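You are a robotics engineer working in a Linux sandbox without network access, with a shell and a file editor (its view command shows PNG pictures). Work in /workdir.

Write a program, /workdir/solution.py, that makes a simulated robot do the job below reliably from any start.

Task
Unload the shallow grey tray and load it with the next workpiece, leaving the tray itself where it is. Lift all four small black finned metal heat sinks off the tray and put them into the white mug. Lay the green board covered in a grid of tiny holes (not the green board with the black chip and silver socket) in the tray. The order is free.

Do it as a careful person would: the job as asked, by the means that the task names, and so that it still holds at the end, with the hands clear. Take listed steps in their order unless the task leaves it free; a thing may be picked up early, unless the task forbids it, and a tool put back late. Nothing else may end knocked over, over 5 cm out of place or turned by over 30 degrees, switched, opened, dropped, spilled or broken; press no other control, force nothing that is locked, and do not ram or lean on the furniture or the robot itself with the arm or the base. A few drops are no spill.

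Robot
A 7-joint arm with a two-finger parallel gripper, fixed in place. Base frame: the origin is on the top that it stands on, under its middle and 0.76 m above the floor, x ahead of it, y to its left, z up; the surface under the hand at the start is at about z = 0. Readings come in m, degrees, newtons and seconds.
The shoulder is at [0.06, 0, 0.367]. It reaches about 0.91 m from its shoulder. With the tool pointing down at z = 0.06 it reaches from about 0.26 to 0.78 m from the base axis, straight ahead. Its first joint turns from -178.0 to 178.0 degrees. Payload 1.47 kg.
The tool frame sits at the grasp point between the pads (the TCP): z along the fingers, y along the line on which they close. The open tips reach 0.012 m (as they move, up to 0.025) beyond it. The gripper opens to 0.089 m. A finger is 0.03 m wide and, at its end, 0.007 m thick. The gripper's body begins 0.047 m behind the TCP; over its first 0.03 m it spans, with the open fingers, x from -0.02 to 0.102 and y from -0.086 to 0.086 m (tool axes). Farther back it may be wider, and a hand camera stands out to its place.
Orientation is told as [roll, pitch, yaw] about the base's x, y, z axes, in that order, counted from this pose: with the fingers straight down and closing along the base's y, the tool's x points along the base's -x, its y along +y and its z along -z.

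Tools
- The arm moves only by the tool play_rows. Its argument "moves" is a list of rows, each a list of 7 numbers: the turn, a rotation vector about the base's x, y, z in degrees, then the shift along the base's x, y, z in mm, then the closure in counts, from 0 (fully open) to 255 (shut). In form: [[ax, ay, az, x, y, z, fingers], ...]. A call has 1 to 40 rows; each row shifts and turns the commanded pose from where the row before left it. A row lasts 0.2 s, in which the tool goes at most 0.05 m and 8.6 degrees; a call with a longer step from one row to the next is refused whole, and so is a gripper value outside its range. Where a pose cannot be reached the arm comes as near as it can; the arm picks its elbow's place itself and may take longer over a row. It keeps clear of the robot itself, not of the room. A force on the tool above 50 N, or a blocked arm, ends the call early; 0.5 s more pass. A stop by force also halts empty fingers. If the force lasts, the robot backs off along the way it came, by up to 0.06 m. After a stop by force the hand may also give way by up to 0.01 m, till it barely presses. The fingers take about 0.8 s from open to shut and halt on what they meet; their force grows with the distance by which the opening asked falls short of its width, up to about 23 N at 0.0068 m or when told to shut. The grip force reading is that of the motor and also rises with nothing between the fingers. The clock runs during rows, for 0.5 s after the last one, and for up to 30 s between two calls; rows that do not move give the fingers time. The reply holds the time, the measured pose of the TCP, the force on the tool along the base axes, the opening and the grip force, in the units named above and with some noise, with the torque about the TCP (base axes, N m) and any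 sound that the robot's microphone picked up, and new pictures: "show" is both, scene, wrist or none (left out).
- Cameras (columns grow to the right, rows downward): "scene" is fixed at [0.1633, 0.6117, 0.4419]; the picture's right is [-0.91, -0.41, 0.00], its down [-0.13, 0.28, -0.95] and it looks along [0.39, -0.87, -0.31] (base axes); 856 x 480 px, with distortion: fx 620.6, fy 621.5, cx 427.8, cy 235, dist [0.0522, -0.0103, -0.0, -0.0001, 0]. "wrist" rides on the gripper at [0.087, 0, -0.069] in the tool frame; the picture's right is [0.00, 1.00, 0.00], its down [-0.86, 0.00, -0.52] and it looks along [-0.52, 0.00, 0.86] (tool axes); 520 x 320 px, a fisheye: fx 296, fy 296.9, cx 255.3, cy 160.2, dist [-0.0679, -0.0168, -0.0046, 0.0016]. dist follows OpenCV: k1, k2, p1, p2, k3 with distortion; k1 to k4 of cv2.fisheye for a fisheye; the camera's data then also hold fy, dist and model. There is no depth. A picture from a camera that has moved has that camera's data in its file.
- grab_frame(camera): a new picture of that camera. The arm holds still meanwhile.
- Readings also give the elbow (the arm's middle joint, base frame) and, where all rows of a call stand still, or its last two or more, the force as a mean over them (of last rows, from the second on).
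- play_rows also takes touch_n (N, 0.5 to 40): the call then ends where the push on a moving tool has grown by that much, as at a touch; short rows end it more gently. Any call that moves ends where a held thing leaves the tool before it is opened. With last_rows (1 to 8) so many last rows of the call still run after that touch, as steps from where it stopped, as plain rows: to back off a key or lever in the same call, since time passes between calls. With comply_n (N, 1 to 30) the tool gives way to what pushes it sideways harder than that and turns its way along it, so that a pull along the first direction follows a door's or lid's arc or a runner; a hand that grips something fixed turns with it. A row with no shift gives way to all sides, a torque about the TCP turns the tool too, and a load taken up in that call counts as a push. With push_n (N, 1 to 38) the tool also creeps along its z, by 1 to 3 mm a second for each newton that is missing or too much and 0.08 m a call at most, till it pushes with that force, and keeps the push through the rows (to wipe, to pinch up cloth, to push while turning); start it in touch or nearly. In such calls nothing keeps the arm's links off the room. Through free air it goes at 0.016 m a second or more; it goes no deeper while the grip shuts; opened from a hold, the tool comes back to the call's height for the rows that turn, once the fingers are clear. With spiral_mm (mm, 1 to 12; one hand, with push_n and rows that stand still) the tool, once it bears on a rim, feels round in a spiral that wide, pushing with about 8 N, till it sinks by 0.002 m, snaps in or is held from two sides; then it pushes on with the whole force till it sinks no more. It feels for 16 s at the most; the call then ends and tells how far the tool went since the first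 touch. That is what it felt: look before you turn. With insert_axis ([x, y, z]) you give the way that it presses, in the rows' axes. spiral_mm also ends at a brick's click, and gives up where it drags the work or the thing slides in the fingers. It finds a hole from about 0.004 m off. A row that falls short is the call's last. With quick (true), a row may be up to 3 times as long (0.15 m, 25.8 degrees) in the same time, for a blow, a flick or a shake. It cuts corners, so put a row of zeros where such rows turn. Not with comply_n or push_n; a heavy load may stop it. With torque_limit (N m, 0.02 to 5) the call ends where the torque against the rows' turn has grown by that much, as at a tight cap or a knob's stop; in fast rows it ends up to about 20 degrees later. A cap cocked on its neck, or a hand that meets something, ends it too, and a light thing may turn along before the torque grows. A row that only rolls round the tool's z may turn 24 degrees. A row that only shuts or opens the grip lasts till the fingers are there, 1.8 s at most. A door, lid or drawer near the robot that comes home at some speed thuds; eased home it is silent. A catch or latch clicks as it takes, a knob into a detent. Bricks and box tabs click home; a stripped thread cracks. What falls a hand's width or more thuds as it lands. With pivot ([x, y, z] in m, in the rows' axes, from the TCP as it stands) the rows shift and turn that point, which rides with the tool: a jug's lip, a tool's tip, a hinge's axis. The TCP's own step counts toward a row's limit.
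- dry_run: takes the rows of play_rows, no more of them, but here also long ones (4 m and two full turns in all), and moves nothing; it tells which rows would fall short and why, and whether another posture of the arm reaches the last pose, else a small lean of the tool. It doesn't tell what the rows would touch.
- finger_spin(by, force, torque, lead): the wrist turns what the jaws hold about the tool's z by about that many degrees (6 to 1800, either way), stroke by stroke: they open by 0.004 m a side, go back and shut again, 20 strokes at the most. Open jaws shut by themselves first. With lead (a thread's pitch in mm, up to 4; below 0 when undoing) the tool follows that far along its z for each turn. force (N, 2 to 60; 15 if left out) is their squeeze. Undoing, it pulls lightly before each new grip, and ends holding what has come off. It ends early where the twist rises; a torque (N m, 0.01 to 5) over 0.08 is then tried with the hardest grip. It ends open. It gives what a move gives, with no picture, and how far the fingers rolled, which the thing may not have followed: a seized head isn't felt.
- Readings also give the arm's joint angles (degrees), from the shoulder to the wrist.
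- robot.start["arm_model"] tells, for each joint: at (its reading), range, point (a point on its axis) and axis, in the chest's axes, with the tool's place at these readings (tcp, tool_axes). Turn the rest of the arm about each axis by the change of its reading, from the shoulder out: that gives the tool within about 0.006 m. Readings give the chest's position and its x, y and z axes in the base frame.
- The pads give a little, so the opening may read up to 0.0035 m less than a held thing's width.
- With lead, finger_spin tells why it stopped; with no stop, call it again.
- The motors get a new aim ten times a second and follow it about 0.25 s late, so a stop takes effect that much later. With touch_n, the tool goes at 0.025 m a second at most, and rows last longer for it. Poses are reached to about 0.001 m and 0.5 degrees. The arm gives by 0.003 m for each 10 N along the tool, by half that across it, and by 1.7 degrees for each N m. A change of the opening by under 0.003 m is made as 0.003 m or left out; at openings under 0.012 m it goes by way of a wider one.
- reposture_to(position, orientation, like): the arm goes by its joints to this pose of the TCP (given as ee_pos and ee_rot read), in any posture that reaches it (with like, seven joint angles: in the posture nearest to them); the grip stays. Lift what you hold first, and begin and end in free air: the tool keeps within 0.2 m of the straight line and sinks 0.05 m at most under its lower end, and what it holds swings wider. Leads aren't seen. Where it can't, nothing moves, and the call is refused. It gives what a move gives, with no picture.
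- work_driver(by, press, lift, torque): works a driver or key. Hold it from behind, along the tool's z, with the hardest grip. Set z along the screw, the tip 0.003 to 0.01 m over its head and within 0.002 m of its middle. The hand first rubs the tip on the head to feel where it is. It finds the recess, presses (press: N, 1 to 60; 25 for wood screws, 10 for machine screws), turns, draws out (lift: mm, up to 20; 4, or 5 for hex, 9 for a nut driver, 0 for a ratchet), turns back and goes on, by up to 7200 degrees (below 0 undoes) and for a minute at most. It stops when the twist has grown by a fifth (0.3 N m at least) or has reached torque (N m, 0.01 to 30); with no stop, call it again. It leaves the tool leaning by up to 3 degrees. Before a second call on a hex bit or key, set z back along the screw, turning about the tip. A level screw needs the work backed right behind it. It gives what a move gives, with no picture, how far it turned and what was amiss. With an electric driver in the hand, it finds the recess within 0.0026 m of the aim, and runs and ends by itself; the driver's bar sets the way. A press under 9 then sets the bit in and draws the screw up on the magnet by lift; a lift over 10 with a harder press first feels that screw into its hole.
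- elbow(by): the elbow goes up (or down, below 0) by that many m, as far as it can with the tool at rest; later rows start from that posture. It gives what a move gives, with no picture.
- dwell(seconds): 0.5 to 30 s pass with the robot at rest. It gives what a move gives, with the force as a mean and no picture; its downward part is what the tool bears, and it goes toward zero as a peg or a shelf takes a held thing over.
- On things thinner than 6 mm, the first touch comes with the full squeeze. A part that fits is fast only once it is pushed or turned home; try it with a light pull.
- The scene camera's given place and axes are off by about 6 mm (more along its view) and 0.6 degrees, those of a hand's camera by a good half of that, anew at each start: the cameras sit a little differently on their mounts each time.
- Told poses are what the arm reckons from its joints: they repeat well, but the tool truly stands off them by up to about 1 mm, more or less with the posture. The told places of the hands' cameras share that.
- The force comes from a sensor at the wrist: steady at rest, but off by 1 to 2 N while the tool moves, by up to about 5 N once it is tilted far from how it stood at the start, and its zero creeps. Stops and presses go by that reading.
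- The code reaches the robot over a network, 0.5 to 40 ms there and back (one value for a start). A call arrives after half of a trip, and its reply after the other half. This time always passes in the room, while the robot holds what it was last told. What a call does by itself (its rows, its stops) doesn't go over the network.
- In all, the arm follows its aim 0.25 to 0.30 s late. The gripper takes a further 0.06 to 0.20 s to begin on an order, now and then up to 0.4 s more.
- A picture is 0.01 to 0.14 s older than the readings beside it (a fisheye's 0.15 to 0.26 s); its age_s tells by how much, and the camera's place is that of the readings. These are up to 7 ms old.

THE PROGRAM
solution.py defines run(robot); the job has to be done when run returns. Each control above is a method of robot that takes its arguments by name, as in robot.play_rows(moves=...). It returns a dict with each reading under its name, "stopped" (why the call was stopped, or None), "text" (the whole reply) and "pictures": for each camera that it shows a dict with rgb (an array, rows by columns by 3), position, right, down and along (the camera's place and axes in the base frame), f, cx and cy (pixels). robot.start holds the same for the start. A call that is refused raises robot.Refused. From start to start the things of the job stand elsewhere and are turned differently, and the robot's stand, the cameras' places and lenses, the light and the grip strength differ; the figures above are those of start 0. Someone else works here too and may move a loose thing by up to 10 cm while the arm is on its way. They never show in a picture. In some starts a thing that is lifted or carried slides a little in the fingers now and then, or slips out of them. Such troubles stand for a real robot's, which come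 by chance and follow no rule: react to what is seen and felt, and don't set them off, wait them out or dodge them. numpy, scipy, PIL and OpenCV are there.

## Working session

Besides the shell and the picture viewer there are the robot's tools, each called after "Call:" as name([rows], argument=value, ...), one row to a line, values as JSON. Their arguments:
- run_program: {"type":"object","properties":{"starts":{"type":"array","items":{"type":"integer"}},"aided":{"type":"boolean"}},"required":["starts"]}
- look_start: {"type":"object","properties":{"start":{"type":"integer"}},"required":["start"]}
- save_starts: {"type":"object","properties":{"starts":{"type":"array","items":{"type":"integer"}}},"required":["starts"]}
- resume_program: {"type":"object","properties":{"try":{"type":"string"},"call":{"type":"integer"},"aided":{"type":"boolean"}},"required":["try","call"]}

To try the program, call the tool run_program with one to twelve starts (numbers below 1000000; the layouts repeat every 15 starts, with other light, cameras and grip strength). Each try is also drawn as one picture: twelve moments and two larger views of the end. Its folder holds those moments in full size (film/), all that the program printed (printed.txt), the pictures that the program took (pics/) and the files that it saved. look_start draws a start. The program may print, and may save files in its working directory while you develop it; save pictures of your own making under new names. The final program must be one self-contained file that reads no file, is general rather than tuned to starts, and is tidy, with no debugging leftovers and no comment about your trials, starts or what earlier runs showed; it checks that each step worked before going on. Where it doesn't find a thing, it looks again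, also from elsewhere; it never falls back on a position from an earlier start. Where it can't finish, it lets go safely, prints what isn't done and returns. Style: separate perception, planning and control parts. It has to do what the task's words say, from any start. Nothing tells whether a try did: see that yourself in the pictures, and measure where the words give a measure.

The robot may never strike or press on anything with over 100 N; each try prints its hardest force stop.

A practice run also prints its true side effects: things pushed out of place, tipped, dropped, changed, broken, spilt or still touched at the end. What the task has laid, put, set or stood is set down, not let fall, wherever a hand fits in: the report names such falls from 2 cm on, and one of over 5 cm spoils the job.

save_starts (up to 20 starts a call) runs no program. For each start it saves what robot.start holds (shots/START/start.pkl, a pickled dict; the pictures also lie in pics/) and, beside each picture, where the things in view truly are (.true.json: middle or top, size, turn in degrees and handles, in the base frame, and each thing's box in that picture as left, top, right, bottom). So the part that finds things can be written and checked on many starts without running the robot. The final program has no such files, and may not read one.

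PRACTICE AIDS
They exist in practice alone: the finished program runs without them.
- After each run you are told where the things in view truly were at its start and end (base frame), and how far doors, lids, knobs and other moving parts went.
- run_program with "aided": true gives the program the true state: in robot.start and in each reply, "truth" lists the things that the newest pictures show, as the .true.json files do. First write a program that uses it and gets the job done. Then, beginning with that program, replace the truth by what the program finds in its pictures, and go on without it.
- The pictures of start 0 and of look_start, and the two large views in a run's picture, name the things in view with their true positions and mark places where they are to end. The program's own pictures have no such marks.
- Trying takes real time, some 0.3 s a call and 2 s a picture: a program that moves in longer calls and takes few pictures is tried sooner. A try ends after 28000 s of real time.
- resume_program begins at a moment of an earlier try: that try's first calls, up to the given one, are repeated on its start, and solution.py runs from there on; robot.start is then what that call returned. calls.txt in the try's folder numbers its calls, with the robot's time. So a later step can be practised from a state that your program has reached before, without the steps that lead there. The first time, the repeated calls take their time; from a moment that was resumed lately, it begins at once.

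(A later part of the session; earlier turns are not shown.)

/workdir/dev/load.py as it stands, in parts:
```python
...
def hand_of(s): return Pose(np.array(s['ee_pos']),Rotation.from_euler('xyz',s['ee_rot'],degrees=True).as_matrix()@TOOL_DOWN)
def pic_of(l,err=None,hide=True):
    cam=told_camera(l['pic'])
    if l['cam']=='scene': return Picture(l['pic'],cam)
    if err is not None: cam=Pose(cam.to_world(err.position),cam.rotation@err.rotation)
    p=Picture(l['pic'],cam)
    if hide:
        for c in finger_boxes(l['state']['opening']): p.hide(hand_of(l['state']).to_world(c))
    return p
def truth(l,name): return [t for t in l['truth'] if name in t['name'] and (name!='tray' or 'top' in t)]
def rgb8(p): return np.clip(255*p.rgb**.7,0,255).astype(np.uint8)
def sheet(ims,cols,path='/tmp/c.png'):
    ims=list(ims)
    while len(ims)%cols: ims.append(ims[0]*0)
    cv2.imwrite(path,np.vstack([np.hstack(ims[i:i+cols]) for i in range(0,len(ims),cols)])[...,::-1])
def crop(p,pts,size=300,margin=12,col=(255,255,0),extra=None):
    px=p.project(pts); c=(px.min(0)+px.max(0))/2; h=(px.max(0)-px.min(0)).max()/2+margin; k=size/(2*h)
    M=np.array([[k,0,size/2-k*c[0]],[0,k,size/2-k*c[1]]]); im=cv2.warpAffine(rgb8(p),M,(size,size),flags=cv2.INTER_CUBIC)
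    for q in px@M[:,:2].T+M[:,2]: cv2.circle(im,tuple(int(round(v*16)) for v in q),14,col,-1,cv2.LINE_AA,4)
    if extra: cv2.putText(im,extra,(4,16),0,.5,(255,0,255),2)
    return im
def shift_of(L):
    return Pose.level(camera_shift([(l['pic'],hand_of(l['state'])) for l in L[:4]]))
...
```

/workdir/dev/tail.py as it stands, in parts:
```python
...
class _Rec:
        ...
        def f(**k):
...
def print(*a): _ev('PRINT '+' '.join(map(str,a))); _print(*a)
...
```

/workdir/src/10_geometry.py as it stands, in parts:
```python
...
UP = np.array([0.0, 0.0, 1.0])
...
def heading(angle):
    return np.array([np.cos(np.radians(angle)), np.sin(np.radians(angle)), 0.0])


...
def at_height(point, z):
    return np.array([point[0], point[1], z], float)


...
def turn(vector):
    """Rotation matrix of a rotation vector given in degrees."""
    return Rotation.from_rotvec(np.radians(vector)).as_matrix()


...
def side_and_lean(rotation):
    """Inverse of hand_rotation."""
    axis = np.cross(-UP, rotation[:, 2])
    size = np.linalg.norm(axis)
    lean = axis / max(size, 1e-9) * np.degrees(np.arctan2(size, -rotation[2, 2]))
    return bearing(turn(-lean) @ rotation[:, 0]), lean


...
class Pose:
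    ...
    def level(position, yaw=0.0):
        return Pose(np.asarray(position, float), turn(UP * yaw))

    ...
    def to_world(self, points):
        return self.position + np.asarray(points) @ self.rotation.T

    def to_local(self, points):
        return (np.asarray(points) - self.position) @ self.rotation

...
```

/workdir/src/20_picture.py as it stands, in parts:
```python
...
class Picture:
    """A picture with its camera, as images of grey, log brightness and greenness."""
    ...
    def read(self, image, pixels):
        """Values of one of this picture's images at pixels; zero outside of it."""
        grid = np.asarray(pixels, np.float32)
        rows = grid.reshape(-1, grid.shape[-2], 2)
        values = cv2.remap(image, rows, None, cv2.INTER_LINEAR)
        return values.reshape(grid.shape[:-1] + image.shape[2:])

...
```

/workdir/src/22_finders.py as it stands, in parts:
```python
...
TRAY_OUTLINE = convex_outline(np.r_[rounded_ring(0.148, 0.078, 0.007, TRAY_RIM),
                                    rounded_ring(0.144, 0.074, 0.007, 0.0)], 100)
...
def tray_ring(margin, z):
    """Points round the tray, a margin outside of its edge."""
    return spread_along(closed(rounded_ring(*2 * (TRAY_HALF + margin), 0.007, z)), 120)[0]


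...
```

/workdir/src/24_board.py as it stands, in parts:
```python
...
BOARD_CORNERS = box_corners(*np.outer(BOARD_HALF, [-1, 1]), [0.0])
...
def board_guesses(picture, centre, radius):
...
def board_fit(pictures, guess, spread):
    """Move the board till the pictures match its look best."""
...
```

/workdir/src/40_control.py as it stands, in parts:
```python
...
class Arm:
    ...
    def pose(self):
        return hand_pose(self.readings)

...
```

```bash
cd /workdir && cut -c1-200 runs/010_start17/events.txt | grep -v find_trays | cut -c1-190; echo; grep -n -B3 -A1 -E "PRINT" runs/010_start18/events.txt | cut -c1-200 | head -40
```

```text
[8 t13 p2] reposture_to  at [ 0.563 -0.014  0.158] o=0.0888 elbow [0.2  0.11 0.61]
[11 t16 p3] camera_shift -> [ 0.0009  0.005  -0.0024]
[12 t16 p4] find_mugs -> [P(0.6371,-0.2551,0.0024 y0 t0)]
[15 t19 p5] sinks_on -> [P(0.5300,-0.0295,0.0115 y-1 t0) P(0.5304,0.0063,0.0115 y-0 t0) P(0.5307,0.0415,0.0115 y-1 t0) P(0.5295,-0.0649,0.0115 y85 t0)]
[15 t19 p5] untried -> G(P(0.5307,0.0415,0.0316 y89 t0) o0.037 c-0.07)
[19 t25 p6] sink_fit -> F(P(0.5305,0.0414,0.0111 y-3 t0) q0.85 v1.00)
[19 t25 p6] sink_fit -> F(P(0.5308,0.0439,0.0111 y-1 t90) q0.90 v1.00)
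[19 t25 p6] untried -> G(P(0.5302,0.0344,0.0349 y87 t20) o0.037 c0.42)
[23 t31 p6] feel -> 0.0008
[24 t32 p6] grip -> True o=0.0229
[29 t39 p7] find_mugs -> [P(0.6300,-0.2607,0.0000 y0 t0)]
[31 t44 p7] feel -> 0.0005
[33 t45 p8] mug_fit -> F(P(0.6301,-0.2618,0.0000 y0 t0) q0.82 v0.48)
[39 t53 p9] sinks_on -> [P(0.5299,-0.0297,0.0115 y-1 t0) P(0.5301,0.0064,0.0115 y179 t0) P(0.5295,-0.0648,0.0115 y-2 t0)]
[39 t53 p9] untried -> G(P(0.5301,0.0064,0.0316 y89 t0) o0.037 c-0.86)
[43 t59 p10] sink_fit -> F(P(0.5305,0.0062,0.0126 y-1 t0) q0.92 v1.00)
[43 t59 p10] sink_fit -> F(P(0.5307,0.0091,0.0126 y-0 t90) q0.98 v1.00)
[43 t59 p10] untried -> G(P(0.5305,0.0062,0.0327 y89 t0) o0.037 c-0.86)
[47 t65 p10] feel -> 0.0006
[48 t66 p10] grip -> True o=0.0229
[53 t72 p11] find_mugs -> [P(0.6301,-0.2609,0.0000 y0 t0)]
[55 t77 p11] feel -> 0.0005
[57 t78 p12] mug_fit -> F(P(0.6301,-0.2613,0.0000 y0 t0) q0.84 v0.48)
[63 t87 p13] sinks_on -> [P(0.5301,-0.0295,0.0115 y0 t0) P(0.5298,-0.0646,0.0115 y-0 t0) P(0.5050,-0.0330,0.0115 y94 t90)]
[63 t87 p13] untried -> G(P(0.5301,-0.0295,0.0368 y0 t0) o0.033 c4.12)
[67 t90 p14] sink_fit -> F(P(0.5308,-0.0297,0.0137 y179 t0) q0.94 v1.00)
[67 t90 p14] sink_fit -> F(P(0.5307,-0.0298,0.0137 y-1 t0) q0.94 v1.00)
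[67 t90 p14] untried -> G(P(0.5308,-0.0297,0.0340 y-1 t0) o0.033 c4.00)
[71 t96 p14] play_rows stopped in row 6: the force on the tool changed by as much as was aske at [ 0.531 -0.03   0.045] o=0.0323 elbow [0.26 0.14 0.54]
[71 t96 p14] feel -> 0.0107
[72 t98 p14] PRINT Setback: the grasp missed.
[77 t102 p15] sinks_on -> [P(0.5305,-0.0299,0.0115 y-0 t0) P(0.5298,-0.0649,0.0115 y-1 t0)]
[77 t102 p15] untried -> G(P(0.5305,-0.0299,0.0316 y90 t0) o0.037 c-0.85)
[81 t107 p16] sink_fit -> F(P(0.5311,-0.0297,0.0130 y0 t0) q0.91 v1.00)
[81 t107 p16] sink_fit -> F(P(0.5311,-0.0267,0.0130 y-0 t90) q0.98 v1.00)
[81 t107 p16] untried -> G(P(0.5311,-0.0297,0.0331 y90 t0) o0.037 c-0.85)
[85 t113 p16] feel -> 0.0011
[86 t114 p16] grip -> True o=0.0231
[91 t121 p17] find_mugs -> [P(0.6301,-0.2610,0.0000 y0 t0)]
[93 t126 p17] feel -> 0.0003
[95 t127 p18] mug_fit -> F(P(0.6302,-0.2613,0.0000 y0 t0) q0.85 v0.48)
[101 t136 p19] sinks_on -> [P(0.5290,-0.0652,0.0115 y-0 t0)]
[101 t136 p19] untried -> G(P(0.5290,-0.0652,0.0316 y90 t0) o0.037 c-0.74)
[105 t141 p20] sink_fit -> F(P(0.5302,-0.0647,0.0140 y-1 t0) q0.85 v1.00)
[105 t141 p20] sink_fit -> F(P(0.5304,-0.0615,0.0140 y-1 t90) q0.90 v1.00)
[105 t141 p20] untried -> G(P(0.5302,-0.0647,0.0341 y89 t0) o0.037 c-0.85)
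[109 t147 p20] feel -> 0.0011
[110 t148 p20] grip -> True o=0.0231
[115 t154 p21] find_mugs -> [P(0.6303,-0.2611,0.0000 y0 t0)]
[117 t159 p21] play_rows stopped in row 16: the force on the tool changed by as much as was ask at [ 0.631 -0.261  0.085] o=0.0231 elbow [ 0.33 -0.02  0.49]
[117 t159 p21] feel -> 0.0109
[119 t160 p22] mug_fit -> F(P(0.6300,-0.2612,0.0000 y0 t0) q0.73 v0.63)
[125 t168 p23] find_boards -> [P(0.9031,-0.0234,-0.0036 y8 t0)]
[129 t173 p24] find_boards -> [P(0.8970,-0.0223,0.0083 y8 t0)]
[129 t173 p24] untried -> G(P(0.8639,-0.0272,0.0320 y98 t29) o0.014 c1.31)
[132 t179 p25] board_fit -> F(P(0.8972,-0.0227,0.0128 y9 t2) q0.81 v1.00)
[132 t179 p25] untried -> G(P(0.8644,-0.0278,0.0367 y99 t28) o0.014 c1.32)
[136 t186 p25] feel -> 0.0004
[137 t187 p25] grip -> True o=0.0023
[139 t191 p25] play_rows stopped in row 5: the held thing left the tool; the commanded pose is  at [ 0.826 -0.033  0.111] o=0.0 elbow [0.34 0.05 0.45]
[139 t191 p25] PRINT Setback: it slipped out of the fingers.
[145 t200 p26] find_boards -> [P(0.8688,-0.0211,-0.0033 y22 t0)]
[149 t204 p27] find_boards -> [P(0.8671,-0.0209,0.0072 y22 t0)]
[149 t204 p27] untried -> G(P(0.8382,-0.0327,0.0320 y112 t21) o0.014 c1.19)
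[152 t211 p28] board_fit -> F(P(0.8679,-0.0202,0.0143 y21 t1) q0.75 v1.00)
[152 t211 p28] untried -> G(P(0.8387,-0.0314,0.0391 y111 t21) o0.014 c1.17)
[157 t218 p28] play_rows stopped in row 4: the force on the tool changed by as much as was aske at [ 0.834 -0.034  0.057] o=0.012 elbow [0.36 0.01 0.38]
[157 t218 p28] feel -> 0.0186
[159 t220 p28] PRINT Setback: the grasp missed.
[163 t226 p29] find_boards -> [P(0.8731,-0.0204,-0.0091 y16 t0)]
[167 t230 p30] find_boards -> [P(0.8696,-0.0210,0.0068 y18 t0)]
[167 t230 p30] untried -> G(P(0.8823,-0.0169,0.0283 y108 t42) o0.014 c1.63)
[170 t237 p31] board_fit -> F(P(0.8695,-0.0216,0.0088 y16 t10) q0.56 v1.00)
[170 t237 p31] PRINT Setback: the board is no longer where it was seen.
[174 t243 p32] find_boards -> [P(0.8732,-0.0204,-0.0075 y17 t0)]
[178 t247 p33] find_boards -> [P(0.8695,-0.0211,0.0071 y18 t0)]
[178 t247 p33] untried -> G(P(0.8823,-0.0171,0.0286 y108 t42) o0.014 c1.62)
[181 t253 p34] board_fit -> F(P(0.8694,-0.0217,0.0084 y16 t10) q0.56 v1.00)
[181 t253 p34] PRINT Setback: the board is no longer where it was seen.
[185 t259 p35] find_boards -> [P(0.8738,-0.0204,-0.0099 y17 t0)]
[189 t264 p36] find_boards -> [P(0.8697,-0.0212,0.0065 y18 t0)]
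[189 t264 p36] untried -> G(P(0.8824,-0.0172,0.0279 y108 t42) o0.014 c1.63)
[192 t270 p37] board_fit -> F(P(0.8696,-0.0219,0.0082 y16 t11) q0.55 v1.00)
[192 t270 p37] PRINT Setback: the board is no longer where it was seen.
[196 t276 p38] find_boards -> [P(0.8733,-0.0206,-0.0087 y16 t0)]
[200 t281 p39] find_boards -> [P(0.8696,-0.0211,0.0066 y17 t0)]
[200 t281 p39] untried -> G(P(0.8823,-0.0171,0.0281 y107 t42) o0.014 c1.62)
[203 t287 p40] board_fit -> F(P(0.8696,-0.0216,0.0089 y16 t12) q0.54 v1.00)
[203 t287 p40] PRINT Setback: the board is no longer where it was seen.
[204 t288 p40] PRINT Not done: the perforated board is not in the tray.
[204 t288 p40] END

74-[163 t237 p30] play_rows stopped in row 13: the force on the tool changed by as much as was ask at [0.331 0.313 0.037] o=0.0024 elbow [0.25 0.16 0.53]
75-[163 t237 p30] feel -> 0.0108
76-[168 t246 p30] play_rows stopped in row 14: the arm was blocked (forearm on something outside); at [0.334 0.34  0.156] o=0.0888 elbow [0.26 0.1  0.56]
77:[168 t246 p30] PRINT Setback: the arm was stopped: stopped in row 14: the arm was blocked (forearm on something outside); the commanded pose is now the measured one.
78-[171 t253 p31] find_boards -> []
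79-[172 t257 p31] play_rows stopped in row 5: the arm was blocked (upper arm on something outside) at [0.421 0.439 0.2  ] o=0.0888 elbow [0.3  0.07 0.53]
80:[172 t257 p31] PRINT Setback: the arm was stopped: stopped in row 5: the arm was blocked (upper arm on something outside); the commanded pose is now the measured one.
81-[175 t259 p32] find_boards -> []
82-[176 t263 p32] play_rows stopped in row 5: the arm was blocked (upper arm on something outside) at [0.42  0.44  0.202] o=0.0888 elbow [0.3  0.07 0.53]
83:[176 t263 p32] PRINT Setback: the arm was stopped: stopped in row 5: the arm was blocked (upper arm on something outside); the commanded pose is now the measured one.
84-[179 t266 p33] find_boards -> []
85-[180 t269 p33] play_rows stopped in row 5: the arm was blocked (upper arm on something outside) at [0.42  0.439 0.201] o=0.0888 elbow [0.3  0.07 0.53]
86:[180 t269 p33] PRINT Setback: the arm was stopped: stopped in row 5: the arm was blocked (upper arm on something outside); the commanded pose is now the measured one.
87-[183 t271 p34] find_boards -> []
88-[184 t275 p34] play_rows stopped in row 5: the arm was blocked (upper arm on something outside) at [0.419 0.439 0.2  ] o=0.0888 elbow [0.29 0.07 0.54]
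89:[184 t275 p34] PRINT Setback: the arm was stopped: stopped in row 5: the arm was blocked (upper arm on something outside); the commanded pose is now the measured one.
90:[184 t275 p34] PRINT Not done: the perforated board is not in the tray.
91-[184 t275 p34] END
```

```bash
cd /workdir && for n in 11 12 15; do echo == $n; grep -B8 PRINT runs/010_start$n/events.txt | cut -c1-230; done; for n in 13 14; do echo == $n; head -24 runs/010_start$n/events.txt | cut -c1-130; done; grep -h reposture runs/010_start18/events.txt
```

```text
== 11
[15 t18 p5] find_trays -> [P(0.3479,0.3341,0.0000 y135 t0)]
[15 t18 p5] sinks_on -> [P(0.3092,0.3705,0.0115 y45 t0) P(0.3844,0.2959,0.0115 y45 t0) P(0.3596,0.3205,0.0115 y44 t0) P(0.3338,0.3459,0.0115 y46 t0)]
[15 t18 p5] untried -> G(P(0.3092,0.3705,0.0316 y135 t0) o0.037 c-0.54)
[19 t23 p6] sink_fit -> F(P(0.3060,0.3699,0.0040 y44 t0) q0.83 v1.00)
[19 t23 p6] sink_fit -> F(P(0.3080,0.3692,0.0040 y137 t90) q0.88 v1.00)
[19 t23 p6] untried -> G(P(0.3104,0.3654,0.0233 y134 t20) o0.031 c1.67)
[23 t29 p6] play_rows stopped in row 7: the force on the tool changed by as much as was aske at [0.312 0.363 0.032] o=0.0308 elbow [0.15 0.19 0.58]
[23 t29 p6] feel -> 0.0097
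[24 t31 p6] PRINT Setback: the grasp missed.
== 12
[18 t26 p6] find_trays -> [P(0.5333,-0.0096,0.0000 y90 t0)]
[18 t26 p6] sinks_on -> [P(0.5314,0.0436,0.0115 y-0 t0) P(0.5313,0.0087,0.0115 y0 t0) P(0.5312,-0.0271,0.0115 y1 t0) P(0.5314,-0.0621,0.0115 y-0 t0)]
[18 t26 p6] untried -> G(P(0.5314,0.0436,0.0316 y90 t0) o0.037 c-0.57)
[22 t31 p7] sink_fit -> F(P(0.5285,0.0454,0.0037 y-1 t0) q0.96 v1.00)
[22 t31 p7] sink_fit -> F(P(0.5287,0.0458,0.0037 y-2 t0) q0.90 v1.00)
[22 t31 p7] untried -> G(P(0.5284,0.0391,0.0230 y89 t20) o0.031 c1.57)
[26 t37 p7] play_rows stopped in row 6: the force on the tool changed by as much as was aske at [0.528 0.035 0.032] o=0.0312 elbow [0.27 0.05 0.57]
[26 t37 p7] feel -> 0.0104
[27 t39 p7] PRINT Setback: the grasp missed.
== 15
[39 t53 p9] find_trays -> [P(0.4323,-0.0091,0.0000 y90 t0)]
[39 t53 p9] sinks_on -> [P(0.4310,-0.0277,0.0115 y-1 t0) P(0.4304,0.0083,0.0115 y-179 t0) P(0.4386,-0.0682,0.0115 y-4 t0)]
[39 t53 p9] untried -> G(P(0.4304,0.0083,0.0316 y91 t0) o0.037 c-0.84)
[43 t59 p10] sink_fit -> F(P(0.4292,0.0084,0.0096 y2 t0) q0.80 v1.00)
[43 t59 p10] sink_fit -> F(P(0.4288,0.0095,0.0096 y180 t90) q0.92 v1.00)
[43 t59 p10] untried -> G(P(0.4292,0.0084,0.0297 y92 t0) o0.037 c-0.83)
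[47 t65 p10] feel -> 0.0006
[48 t66 p10] grip -> False o=0.0
[50 t69 p10] PRINT Setback: the grasp missed.
== 13
[1 t0 p0] find_trays -> [P(0.5282,0.0069,-0.0061 y90 t0) P(0.5248,-0.0224,0.0040 y91 t0)]
[4 t8 p1] find_trays -> [P(0.5319,-0.0108,0.0000 y90 t0)]
[7 t10 p2] find_trays -> [P(0.5311,-0.0111,0.0000 y90 t0)]
[10 t14 p3] camera_shift -> [ 0.0018 -0.0002 -0.0047]
[11 t14 p4] find_mugs -> [P(0.6266,-0.2301,-0.0033 y0 t0) P(0.6296,-0.2511,-0.0085 y0 t0)]
[14 t17 p5] find_trays -> [P(0.5318,-0.0116,0.0000 y90 t0)]
[14 t17 p5] sinks_on -> [P(0.5303,-0.0291,0.0115 y-1 t0) P(0.5299,0.0419,0.0115 y1 t0) P(0.5300,0.0070,0.0115 y0 t0) P(0.5305,-0.0
[14 t17 p5] untried -> G(P(0.5299,0.0419,0.0316 y91 t0) o0.037 c-0.04)
[18 t23 p6] sink_fit -> F(P(0.5295,0.0418,0.0110 y0 t0) q0.92 v1.00)
[18 t23 p6] sink_fit -> F(P(0.5294,0.0445,0.0110 y0 t90) q0.90 v1.00)
[18 t23 p6] untried -> G(P(0.5295,0.0418,0.0311 y90 t0) o0.037 c-0.46)
[22 t29 p6] feel -> 0.0008
[23 t30 p6] grip -> True o=0.0228
[28 t36 p7] find_mugs -> [P(0.6295,-0.2602,0.0000 y0 t0)]
[31 t38 p8] find_mugs -> [P(0.6295,-0.2598,0.0000 y0 t0)]
[33 t43 p8] feel -> 0.0009
[35 t44 p9] mug_fit -> F(P(0.6291,-0.2607,0.0000 y0 t0) q0.85 v0.48)
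[41 t52 p10] find_trays -> [P(0.5319,-0.0112,0.0000 y90 t0)]
[41 t52 p10] sinks_on -> [P(0.5300,0.0073,0.0115 y0 t0) P(0.5303,-0.0640,0.0115 y1 t0) P(0.5302,-0.0289,0.0115 y-1 t0)]
[41 t52 p10] untried -> G(P(0.5300,0.0073,0.0316 y90 t0) o0.037 c-0.84)
[45 t58 p11] sink_fit -> F(P(0.5297,0.0073,0.0116 y1 t0) q0.97 v1.00)
[45 t58 p11] sink_fit -> F(P(0.5296,0.0102,0.0116 y0 t90) q0.96 v1.00)
[45 t58 p11] untried -> G(P(0.5297,0.0073,0.0316 y91 t0) o0.037 c-0.84)
[49 t63 p11] feel -> 0.0013
== 14
[1 t0 p0] find_trays -> [P(0.5238,-0.0074,0.0021 y89 t0)]
[4 t8 p1] find_trays -> [P(0.5346,-0.0119,0.0000 y90 t0)]
[7 t11 p2] find_trays -> [P(0.5340,-0.0125,0.0000 y90 t0)]
[8 t12 p2] reposture_to  at [ 0.56  -0.012  0.158] o=0.0889 elbow [0.2  0.11 0.61]
[11 t15 p3] camera_shift -> [ 0.0005  0.0028 -0.0047]
[12 t15 p4] find_mugs -> [P(0.6211,-0.2554,0.0031 y0 t0)]
[15 t19 p5] find_trays -> [P(0.5315,-0.0111,0.0000 y90 t0)]
[15 t19 p5] sinks_on -> [P(0.5297,-0.0283,0.0115 y-1 t0) P(0.5299,0.0076,0.0115 y-1 t0) P(0.5297,-0.0634,0.0115 y-0 t0) P(0.5299,0
[15 t19 p5] untried -> G(P(0.5299,0.0426,0.0316 y90 t0) o0.037 c-0.12)
[19 t24 p6] sink_fit -> F(P(0.5295,0.0426,0.0107 y179 t0) q0.95 v1.00)
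[19 t24 p6] sink_fit -> F(P(0.5296,0.0454,0.0107 y0 t90) q0.98 v1.00)
[19 t24 p6] untried -> G(P(0.5295,0.0426,0.0307 y89 t0) o0.037 c0.06)
[23 t30 p6] feel -> 0.0005
[24 t32 p6] grip -> True o=0.0228
[29 t38 p7] find_mugs -> [P(0.6291,-0.2589,0.0000 y0 t0)]
[31 t43 p7] feel -> 0.0011
[33 t44 p8] mug_fit -> F(P(0.6290,-0.2602,0.0000 y0 t0) q0.96 v0.48)
[39 t52 p9] find_trays -> [P(0.5312,-0.0111,0.0000 y90 t0)]
[39 t52 p9] sinks_on -> [P(0.5297,0.0076,0.0115 y0 t0) P(0.5297,-0.0632,0.0115 y1 t0) P(0.5296,-0.0283,0.0115 y0 t0)]
[39 t52 p9] untried -> G(P(0.5297,0.0076,0.0316 y90 t0) o0.037 c-0.84)
[43 t58 p10] sink_fit -> F(P(0.5295,0.0076,0.0113 y0 t0) q0.92 v1.00)
[43 t58 p10] sink_fit -> F(P(0.5297,0.0104,0.0113 y1 t90) q0.92 v1.00)
[43 t58 p10] untried -> G(P(0.5295,0.0076,0.0313 y90 t0) o0.037 c-0.84)
[47 t63 p10] feel -> 0.0003
[8 t12 p2] reposture_to  at [0.363 0.354 0.158] o=0.0888 elbow [0.05 0.15 0.62]
```

```bash
cd /workdir && cat > /tmp/a.py <<'E'
exec(open('/workdir/dev/load.py').read())
L=pickle.load(open(f'runs/010_start17/log.pkl','rb'))
sheet([rgb8(pic_of(L[i])) for i in (24,25,27,28,30,31)],2)
E
python /tmp/a.py
```

```text
(no output)
```

View /tmp/c.png

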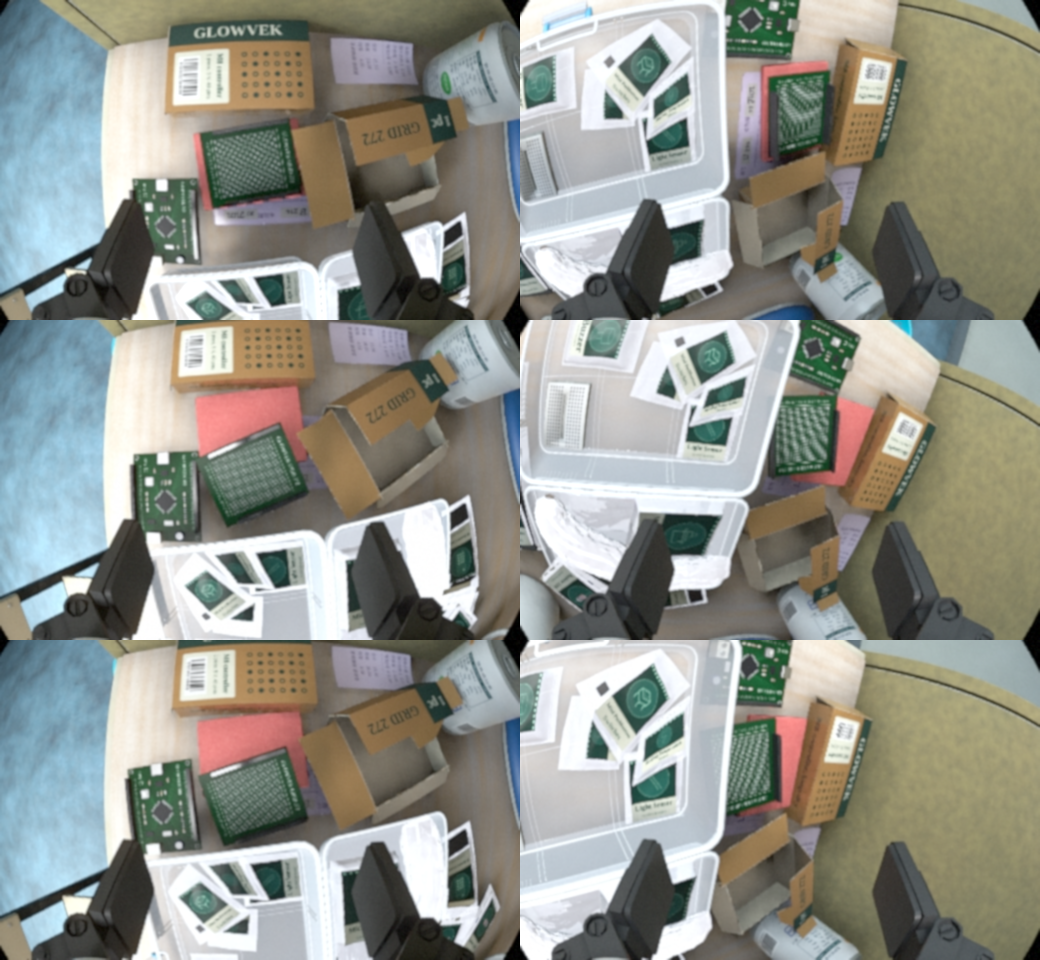

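```bash
cd /workdir && sed -n 24,32p runs/010_start15/events.txt | cut -c1-200; for n in 13 14; do echo == $n; tail -n +40 runs/010_start$n/events.txt | grep -v -E "sink_fit|untried|feel" | cut -c1-170; done
```

```text
[47 t65 p10] feel -> 0.0006
[48 t66 p10] grip -> False o=0.0
[50 t69 p10] PRINT Setback: the grasp missed.
[55 t75 p11] find_trays -> [P(0.4326,-0.0100,0.0000 y90 t0)]
[55 t75 p11] sinks_on -> [P(0.4318,0.0383,0.0115 y2 t0) P(0.4308,-0.0277,0.0115 y-1 t0) P(0.4387,-0.0681,0.0115 y-4 t0)]
[55 t75 p11] untried -> G(P(0.4318,0.0383,0.0316 y92 t0) o0.037 c-0.83)
[59 t81 p12] sink_fit -> F(P(0.4306,0.0383,0.0103 y4 t0) q0.81 v1.00)
[59 t81 p12] sink_fit -> F(P(0.4300,0.0400,0.0103 y2 t90) q0.96 v1.00)
[59 t81 p12] untried -> G(P(0.4306,0.0383,0.0304 y94 t0) o0.037 c-0.80)
== 13
[89 t118 p18] find_trays -> [P(0.5316,-0.0114,0.0000 y90 t0)]
[89 t118 p18] sinks_on -> [P(0.5301,-0.0643,0.0115 y179 t0)]
[98 t130 p19] grip -> True o=0.0232
[103 t136 p20] find_mugs -> [P(0.6292,-0.2600,0.0000 y0 t0)]
[105 t140 p20] play_rows stopped in row 17: the force on the tool changed by as much as was ask at [ 0.629 -0.26   0.081] o=0.0228 elbow [ 0.33 -0.02  0.5 ]
[107 t141 p21] mug_fit -> F(P(0.6291,-0.2604,0.0000 y0 t0) q0.87 v0.54)
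[113 t150 p22] find_boards -> [P(0.9022,-0.0218,-0.0005 y9 t0)]
[117 t156 p23] find_boards -> [P(0.8966,-0.0214,0.0091 y9 t0)]
[120 t162 p24] board_fit -> F(P(0.8968,-0.0216,0.0115 y9 t1) q0.84 v1.00)
[125 t169 p24] grip -> True o=0.0028
[130 t176 p25] find_trays -> [P(0.5308,-0.0127,0.0000 y90 t0)]
[133 t182 p25] play_rows stopped in row 14: the force on the tool changed by as much as was ask at [ 0.507 -0.012  0.036] o=0.0023 elbow [0.25 0.1  0.57]
[140 t191 p26] find_trays -> [P(0.5318,-0.0117,0.0000 y90 t0)]
[140 t191 p26] find_boards -> []
[140 t191 p26] board_in_tray -> False
[143 t195 p27] find_boards -> []
[146 t200 p28] find_boards -> [P(0.5307,-0.0123,0.0029 y1 t0)]
[150 t204 p29] find_boards -> [P(0.5313,-0.0115,0.0073 y0 t0)]
[153 t215 p30] board_fit -> F(P(0.5311,-0.0116,0.0091 y0 t1) q0.87 v1.00)
[157 t221 p30] play_rows stopped in row 8: the force on the tool changed by as much as was aske at [ 0.506 -0.011  0.037] o=0.0136 elbow [ 0.32 -0.04  0.51]
[158 t222 p30] grip -> True o=0.0023
[163 t227 p31] find_trays -> [P(0.5317,-0.0116,0.0000 y90 t0) P(0.5315,-0.0581,0.0000 y90 t0)]
[166 t233 p31] play_rows stopped in row 14: the force on the tool changed by as much as was ask at [ 0.507 -0.011  0.037] o=0.0023 elbow [ 0.32 -0.05  0.51]
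[173 t248 p32] find_trays -> [P(0.5320,-0.0103,0.0000 y90 t0)]
[174 t252 p32] reposture_to  at [ 0.556 -0.011  0.159] o=0.0888 elbow [0.19 0.11 0.61]
[174 t252 p32] find_boards -> [P(0.5321,-0.0106,0.0107 y-0 t0)]
[174 t252 p32] board_fit -> F(P(0.5312,-0.0106,0.0083 y0 t0) q0.75 v1.00)
[174 t252 p32] board_in_tray -> True
[174 t252 p32] END
== 14
[87 t119 p17] find_trays -> [P(0.5316,-0.0108,0.0000 y90 t0)]
[87 t119 p17] sinks_on -> [P(0.5296,-0.0627,0.0115 y90 t0)]
[96 t132 p18] grip -> True o=0.0228
[101 t138 p19] find_mugs -> [P(0.6290,-0.2592,0.0000 y0 t0)]
[105 t143 p20] mug_fit -> F(P(0.6294,-0.2602,0.0000 y0 t0) q0.96 v0.48)
[111 t152 p21] find_boards -> [P(0.9029,-0.0213,-0.0035 y9 t0)]
[115 t157 p22] find_boards -> [P(0.8967,-0.0214,0.0078 y9 t0)]
[118 t162 p23] board_fit -> F(P(0.8968,-0.0214,0.0106 y9 t1) q0.82 v1.00)
[123 t169 p23] grip -> True o=0.0027
[128 t176 p24] find_trays -> [P(0.5306,-0.0115,0.0000 y89 t0)]
[131 t183 p24] play_rows stopped in row 15: the force on the tool changed by as much as was ask at [ 0.506 -0.011  0.035] o=0.0023 elbow [0.25 0.11 0.56]
[138 t192 p25] find_trays -> [P(0.5318,-0.0110,0.0000 y90 t0)]
[138 t192 p25] find_boards -> []
[138 t192 p25] board_in_tray -> False
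[141 t196 p26] find_boards -> []
[144 t200 p27] find_boards -> [P(0.5300,-0.0113,0.0031 y-1 t0)]
[148 t204 p28] find_boards -> [P(0.5312,-0.0110,0.0060 y-1 t0)]
[151 t215 p29] board_fit -> F(P(0.5312,-0.0110,0.0089 y-1 t3) q0.86 v1.00)
[155 t222 p29] play_rows stopped in row 8: the force on the tool changed by as much as was aske at [ 0.507 -0.01   0.036] o=0.0137 elbow [ 0.32 -0.05  0.51]
[156 t223 p29] grip -> True o=0.0023
[161 t228 p30] find_trays -> [P(0.5328,-0.0119,0.0000 y90 t0)]
[164 t234 p30] play_rows stopped in row 13: the force on the tool changed by as much as was ask at [ 0.507 -0.013  0.036] o=0.0023 elbow [ 0.32 -0.05  0.51]
[171 t249 p31] find_trays -> [P(0.5326,-0.0107,0.0000 y90 t0)]
[172 t252 p31] reposture_to  at [ 0.56  -0.012  0.159] o=0.0889 elbow [0.2  0.11 0.61]
[172 t252 p31] find_boards -> [P(0.5311,-0.0132,0.0076 y-1 t0)]
[172 t252 p31] board_fit -> F(P(0.5314,-0.0132,0.0083 y-2 t0) q0.77 v1.00)
[172 t252 p31] board_in_tray -> True
[172 t252 p31] END
```

```bash
cd /workdir && cat > /tmp/a.py <<'E'
exec(open('/workdir/dev/load.py').read())
L=pickle.load(open(f'runs/010_start17/log.pkl','rb'))
last={}
for i,l in enumerate(L):
    for t in l['truth'] or []:
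        if 'centre' not in t or 'sink' in t['name']: continue
        c=np.array(t['centre']); k=t['name']
        if k in last and (np.linalg.norm(c-last[k][0])>0.004): print(i,l['tag'],k,last[k],c,t.get('yaw'))
        last[k]=(c,t.get('yaw'),i)
print([ (k,v) for k,v in last.items() if 'resist' in k])
for n,fr in ((18,135),(13,90)):
    L=pickle.load(open(f'runs/010_start{n}/log.pkl','rb'))
    print(n,' '.join(f"{l['tag'][:9]}:{(np.array(l['state']['elbow'])-[.06,0,.367])@heading(fr):.2f}" for l in L))
E
python /tmp/a.py
```

```text
26 locate_board perforated prototyping board (array([ 0.897, -0.021,  0.013]), -172.0, 25) [ 0.867 -0.02   0.012] -158.0
27 close_look_at_board lilac locker card (array([ 0.879, -0.035,  0.   ]), 91.0, 25) [ 0.884 -0.034  0.   ] 90.0
27 close_look_at_board pink foam pad (array([ 0.896, -0.021,  0.004]), -173.0, 25) [ 0.902 -0.019  0.004] -175.0
29 locate_board micro servo bag (array([ 0.787, -0.103,  0.032]), -91.0, 28) [ 0.798 -0.1    0.032] -90.0
29 locate_board jumper wire bag (array([ 0.756, -0.098,  0.023]), -173.0, 28) [ 0.767 -0.095  0.023] -173.0
29 locate_board blue case latch (array([0.735, 0.05 , 0.036]), None, 28) [0.744 0.054 0.036] None
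29 locate_board clear parts case (array([ 0.733, -0.014,  0.019]), -173.0, 28) [ 0.742 -0.011  0.019] -173.0
29 locate_board light sensor bag (array([ 0.8  , -0.036,  0.004]), 6.0, 28) [ 0.811 -0.032  0.004] 7.0
29 locate_board temperature sensor bag (array([ 0.801, -0.009,  0.006]), 32.0, 28) [ 0.812 -0.004  0.006] 33.0
29 locate_board tilt sensor bag (array([ 0.759, -0.004,  0.004]), 86.0, 28) [ 0.769 -0.001  0.004] 86.0
29 locate_board push button bag (array([0.782, 0.018, 0.006]), -51.0, 28) [0.792 0.022 0.006] -50.0
29 locate_board usb lead bag (array([ 0.762, -0.128,  0.027]), -173.0, 28) [ 0.772 -0.126  0.026] -172.0
30 close_look_at_board green controller board (array([0.854, 0.045, 0.006]), -180.0, 27) [0.864 0.048 0.006] -174.0
[('220 ohm resistor bag', (array([ 0.705, -0.2  ,  0.02 ]), -131.0, 22)), ('1 kilohm resistor bag', (array([ 0.722, -0.202,  0.017]), -90.0, 22))]
18 discover_:0.00 discover_:0.00 look_at_t:0.00 measure_c:0.18 discover_:0.18 look_at_t:0.11 pick_sink:0.09 aim_at_mu:0.00 put_sink_:-0.00 look_at_t:0.12 pick_sink:0.09 aim_at_mu:0.01 put_sink_:0.01 look_at_t:0.14 pick_sink:0.09 aim_at_mu:0.02 put_sink_:0.01 look_at_t:0.15 pick_sink:0.16 aim_at_mu:0.02 put_sink_:0.01 locate_bo:0.14 close_loo:0.11 pick_boar:0.07 lay_board:0.12 look_at_t:0.14 locate_bo:0.14 locate_bo:0.03 close_loo:0.13 pick_boar:-0.02 lay_board:-0.02 locate_bo:-0.05 locate_bo:-0.05 locate_bo:-0.05 locate_bo:-0.05
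13 discover_:-0.11 discover_:0.09 look_at_t:0.10 measure_c:0.17 discover_:0.17 look_at_t:0.10 pick_sink:0.08 aim_at_mu:-0.01 aim_at_mu:-0.03 put_sink_:-0.03 look_at_t:0.11 pick_sink:0.08 aim_at_mu:-0.02 put_sink_:-0.03 look_at_t:0.12 pick_sink:0.08 aim_at_mu:-0.02 put_sink_:-0.02 look_at_t:0.13 pick_sink:0.07 aim_at_mu:-0.01 put_sink_:-0.02 locate_bo:0.11 close_loo:0.06 pick_boar:0.05 lay_board:0.10 look_at_t:0.13 locate_bo:0.12 locate_bo:0.06 close_loo:0.13 pick_boar:-0.04 lay_board:-0.04 look_at_t:-0.16
```

View /workdir/runs/010_start17/film.png

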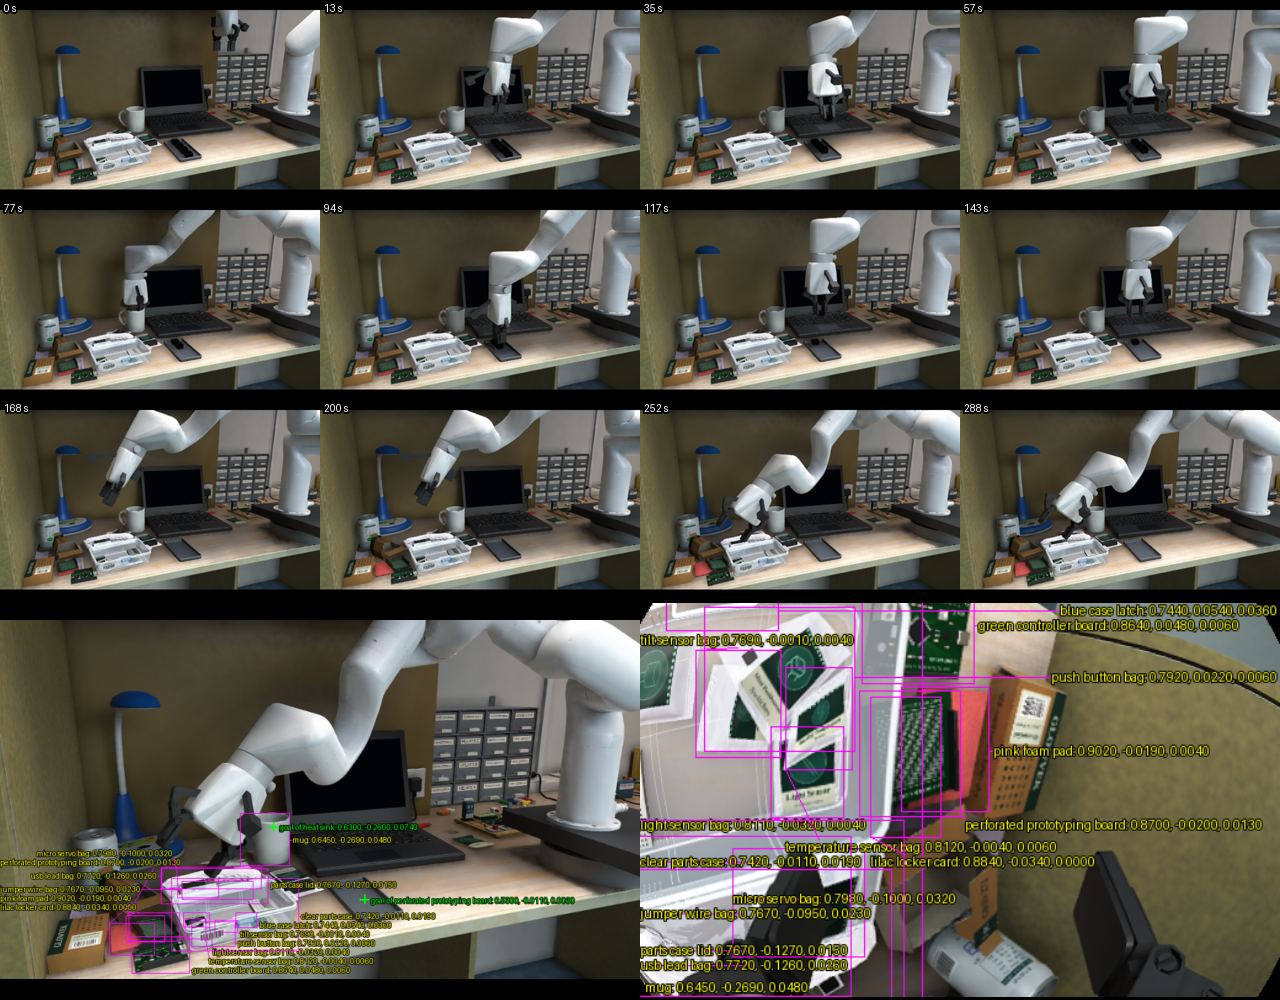

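```bash
cd /workdir && cat > /tmp/a.py <<'E'
exec(open('/workdir/dev/load.py').read())
L=pickle.load(open(f'runs/010_start13/log.pkl','rb'))
for i,l in list(enumerate(L))[18:]:
    s=l['state']; print(i,l['tag'],np.round(s['joint angles']),np.round(side_and_lean(hand_of(s).rotation)[0]),s['ee_pos'])
ims=[]
for n in (13,14,18,9):
    L=pickle.load(open(f'runs/010_start{n}/log.pkl','rb'))
    W=[l for l in L if l['cam']=='wrist']; err=shift_of(W)
    k=[i for i,l in enumerate(L) if l['tag']=='lay_board'][0]+1
    l=L[k]; p=pic_of(l,err); b=truth(l,'perforated')[0]
    B=Pose.level(at_height(b['centre'],0.0083),b['yaw'])
    print(n,[ (round(f.quality,2),f.pose.position) for f in [board_fit([p],g,[0.006,0.006,0.005,0,0,10]) for g in [B]+board_guesses(p,B.position,0.1)[:2]]])
    ims.append(crop(p,B.to_world(BOARD_CORNERS),260,25))
    g=np.clip(p.green*500+60,0,255).astype(np.uint8); q=Picture.__new__(Picture); q.__dict__=dict(p.__dict__); q.rgb=np.dstack([g]*3)/255.
    ims.append(crop(q,B.to_world(BOARD_CORNERS),260,25))
sheet(ims,4)
E
python /tmp/a.py
```

```text
18 look_at_tray [ 59.  33. -60. 127.  50.  37. -37.] 0.0 [0.5582, -0.011, 0.1576]
19 pick_sink [  36.   28.  -44.  126.   32.   38. -120.] 89.0 [0.5304, -0.0642, 0.1317]
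20 aim_at_mug [   4.   49.  -39.   86.   34.   58. -133.] 89.0 [0.6298, -0.2608, 0.1543]
21 put_sink_in_mug [   2.   56.  -36.   85.   38.   51. -134.] 89.0 [0.6286, -0.2598, 0.0811]
22 locate_board [ 35.  50. -46.  91.  63.  30. -39.] -1.0 [0.7727, -0.017, 0.2078]
23 close_look_at_board [ 18.  76. -39.  54.  60.  32. -27.] -1.0 [0.864, -0.0215, 0.1067]
24 pick_board [  14.   60.  -24.   74.   53.   27. -136.] 99.0 [0.8151, -0.035, 0.1203]
25 lay_board [  36.   41.  -40.  108.   37.   44. -115.] 90.0 [0.6068, -0.0116, 0.115]
26 look_at_tray [ 59.  34. -61. 126.  50.  38. -37.] 0.0 [0.557, -0.0124, 0.159]
27 locate_board [ 36.  51. -47.  91.  66.  31. -40.] -2.0 [0.7737, -0.0176, 0.2076]
28 locate_board [ 61.  11. -52. 142.  74.   2. -61.] -1.0 [0.5439, -0.0119, 0.2069]
29 close_look_at_board [  62.   30.  -52.  141.  133.   16. -109.] -2.0 [0.4914, -0.0114, 0.1066]
30 pick_board [-15.  50.  24.  80. 158. -55. 104.] 90.0 [0.5568, -0.0111, 0.133]
31 lay_board [-12.  64.  28.  58. 152. -63. 104.] 90.0 [0.6059, -0.0119, 0.1144]
32 look_at_tray [ -45.   66.   77.   99.  106.  -69. -130.] 0.0 [0.5558, -0.0108, 0.1592]
13 [(np.float64(0.69), array([ 0.534, -0.013,  0.014])), (np.float64(0.69), array([ 0.534, -0.013,  0.014])), (np.float64(0.27), array([ 0.526, -0.011, -0.009]))]
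14 [(np.float64(0.7), array([ 0.533, -0.012,  0.014])), (np.float64(0.7), array([ 0.533, -0.012,  0.014])), (np.float64(0.46), array([ 0.514, -0.025, -0.032]))]
18 [(np.float64(0.58), array([0.346, 0.335, 0.014])), (np.float64(0.59), array([0.381, 0.295, 0.015])), (np.float64(0.2), array([0.384, 0.308, 0.038]))]
9 [(np.float64(0.72), array([0.349, 0.332, 0.012])), (np.float64(0.72), array([0.349, 0.332, 0.012])), (np.float64(0.51), array([ 0.347,  0.313, -0.026]))]
```

View /tmp/c.png

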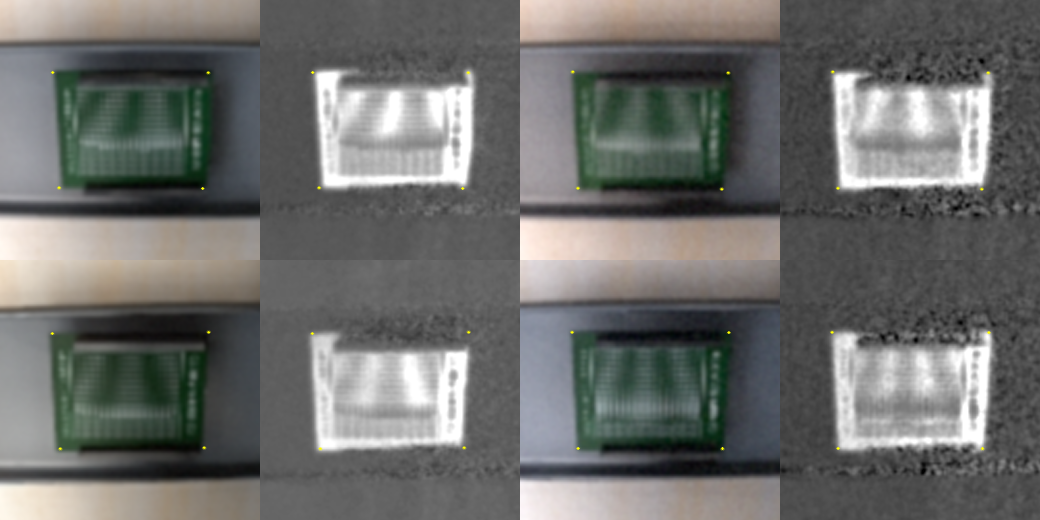

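```bash
cd /workdir && cat > /tmp/a.py <<'E'
exec(open('/workdir/dev/load.py').read())
ims=[]
for d in ['009_start0','009_start1','009_start2']+[f'010_start{n}' for n in (10,12,13,14,17)]:
    L=pickle.load(open(f'runs/{d}/log.pkl','rb'))
    W=[l for l in L if l['cam']=='wrist']; err=shift_of(W)
    seq={}
    for i,l in enumerate(L):
        for t in l['truth'] or []:
            if 'centre' in t and any(k in t['name'] for k in ('carton','box','foam','can')): seq.setdefault(t['name'],[]).append((i,np.array(t['centre']),t.get('yaw')))
    print(d,[(k,round(np.linalg.norm(v[-1][1]-v[0][1])*1000),v[0][2],v[-1][2],v[-1][0]) for k,v in seq.items() if v[0][2] is not None])
    l=[l for l in L if l['tag']=='look_at_tray'][-2]; p=pic_of(l,err); T=truth(l,'tray')[0]; tray=Pose.level(at_height(T['top'],0),T['yaw'])
    pts=tray.to_world(TRAY_OUTLINE(tray.to_local(p.camera.position))[0])
    if len(ims)<3: ims.append(crop(p,pts,520,10)[130:400])
L=pickle.load(open(f'runs/010_start17/log.pkl','rb')); p=pic_of(L[13],shift_of([l for l in L if l['cam']=='wrist']))
ims.append(crop(p,np.r_[tray_ring(0,0.012)[::8]@turn(UP*90).T+[.53,-.01,0],[[.505,-.033,.0115]]],520,10)[130:400])
sheet(ims,2)
print({t['name'] for l in L for t in l['truth'] or []})
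E
python /tmp/a.py
```

```text
009_start0 [('pink foam pad', 0, -173.0, -173.0, 23), ('torn brown carton', 0, -168.0, -168.0, 23), ('brown board box', 0, -180.0, -180.0, 23)]
009_start1 [('pink foam pad', 0, -127.0, -127.0, 24), ('torn brown carton', 0, -123.0, -123.0, 23), ('brown board box', 0, -135.0, -135.0, 23)]
009_start2 [('pink foam pad', 0, -173.0, -173.0, 24), ('torn brown carton', 0, -168.0, -168.0, 23), ('brown board box', 0, -180.0, -180.0, 23)]
010_start10 [('pink foam pad', 0, -173.0, -173.0, 23), ('torn brown carton', 0, -168.0, -168.0, 22), ('brown board box', 0, 180.0, 180.0, 22)]
010_start12 [('pink foam pad', 0, -173.0, -173.0, 26), ('torn brown carton', 0, -168.0, -168.0, 25), ('brown board box', 0, 180.0, 180.0, 25)]
010_start13 [('pink foam pad', 0, -173.0, -173.0, 24), ('torn brown carton', 0, -168.0, -168.0, 23), ('brown board box', 0, 180.0, 180.0, 23)]
010_start14 [('pink foam pad', 0, -173.0, -173.0, 23), ('torn brown carton', 0, -168.0, -168.0, 22), ('brown board box', 0, 180.0, 180.0, 22)]
010_start17 [('pink foam pad', 6, -173.0, -175.0, 40), ('torn brown carton', 0, -168.0, -168.0, 24), ('brown board box', 0, 180.0, 180.0, 24)]
{'enter key', 'black laptop', 'laptop lid', 'blue case latch', '1 kilohm resistor bag', 'green controller board', 'mug', 'blue nine volt battery', 'push button bag', 'micro servo bag', 'red usb stick', 'jumper wire bag', 'heat sink', 'clear parts case', 'led bag', 'board power switch', 'transistor bag', 'tilt sensor bag', 'brown board box', 'light sensor bag', 'parts case lid', 'laptop power button', '220 ohm resistor bag', 'pink foam pad', 'remote control bag', 'torn brown carton', 'battery holder bag', 'usb lead bag', 'laptop charger mains plug', 'buzzer bag', 'temperature sensor bag', 'grey battery tray', 'perforated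 prototyping board', 'white mini breadboard', 'lilac locker card'}
```

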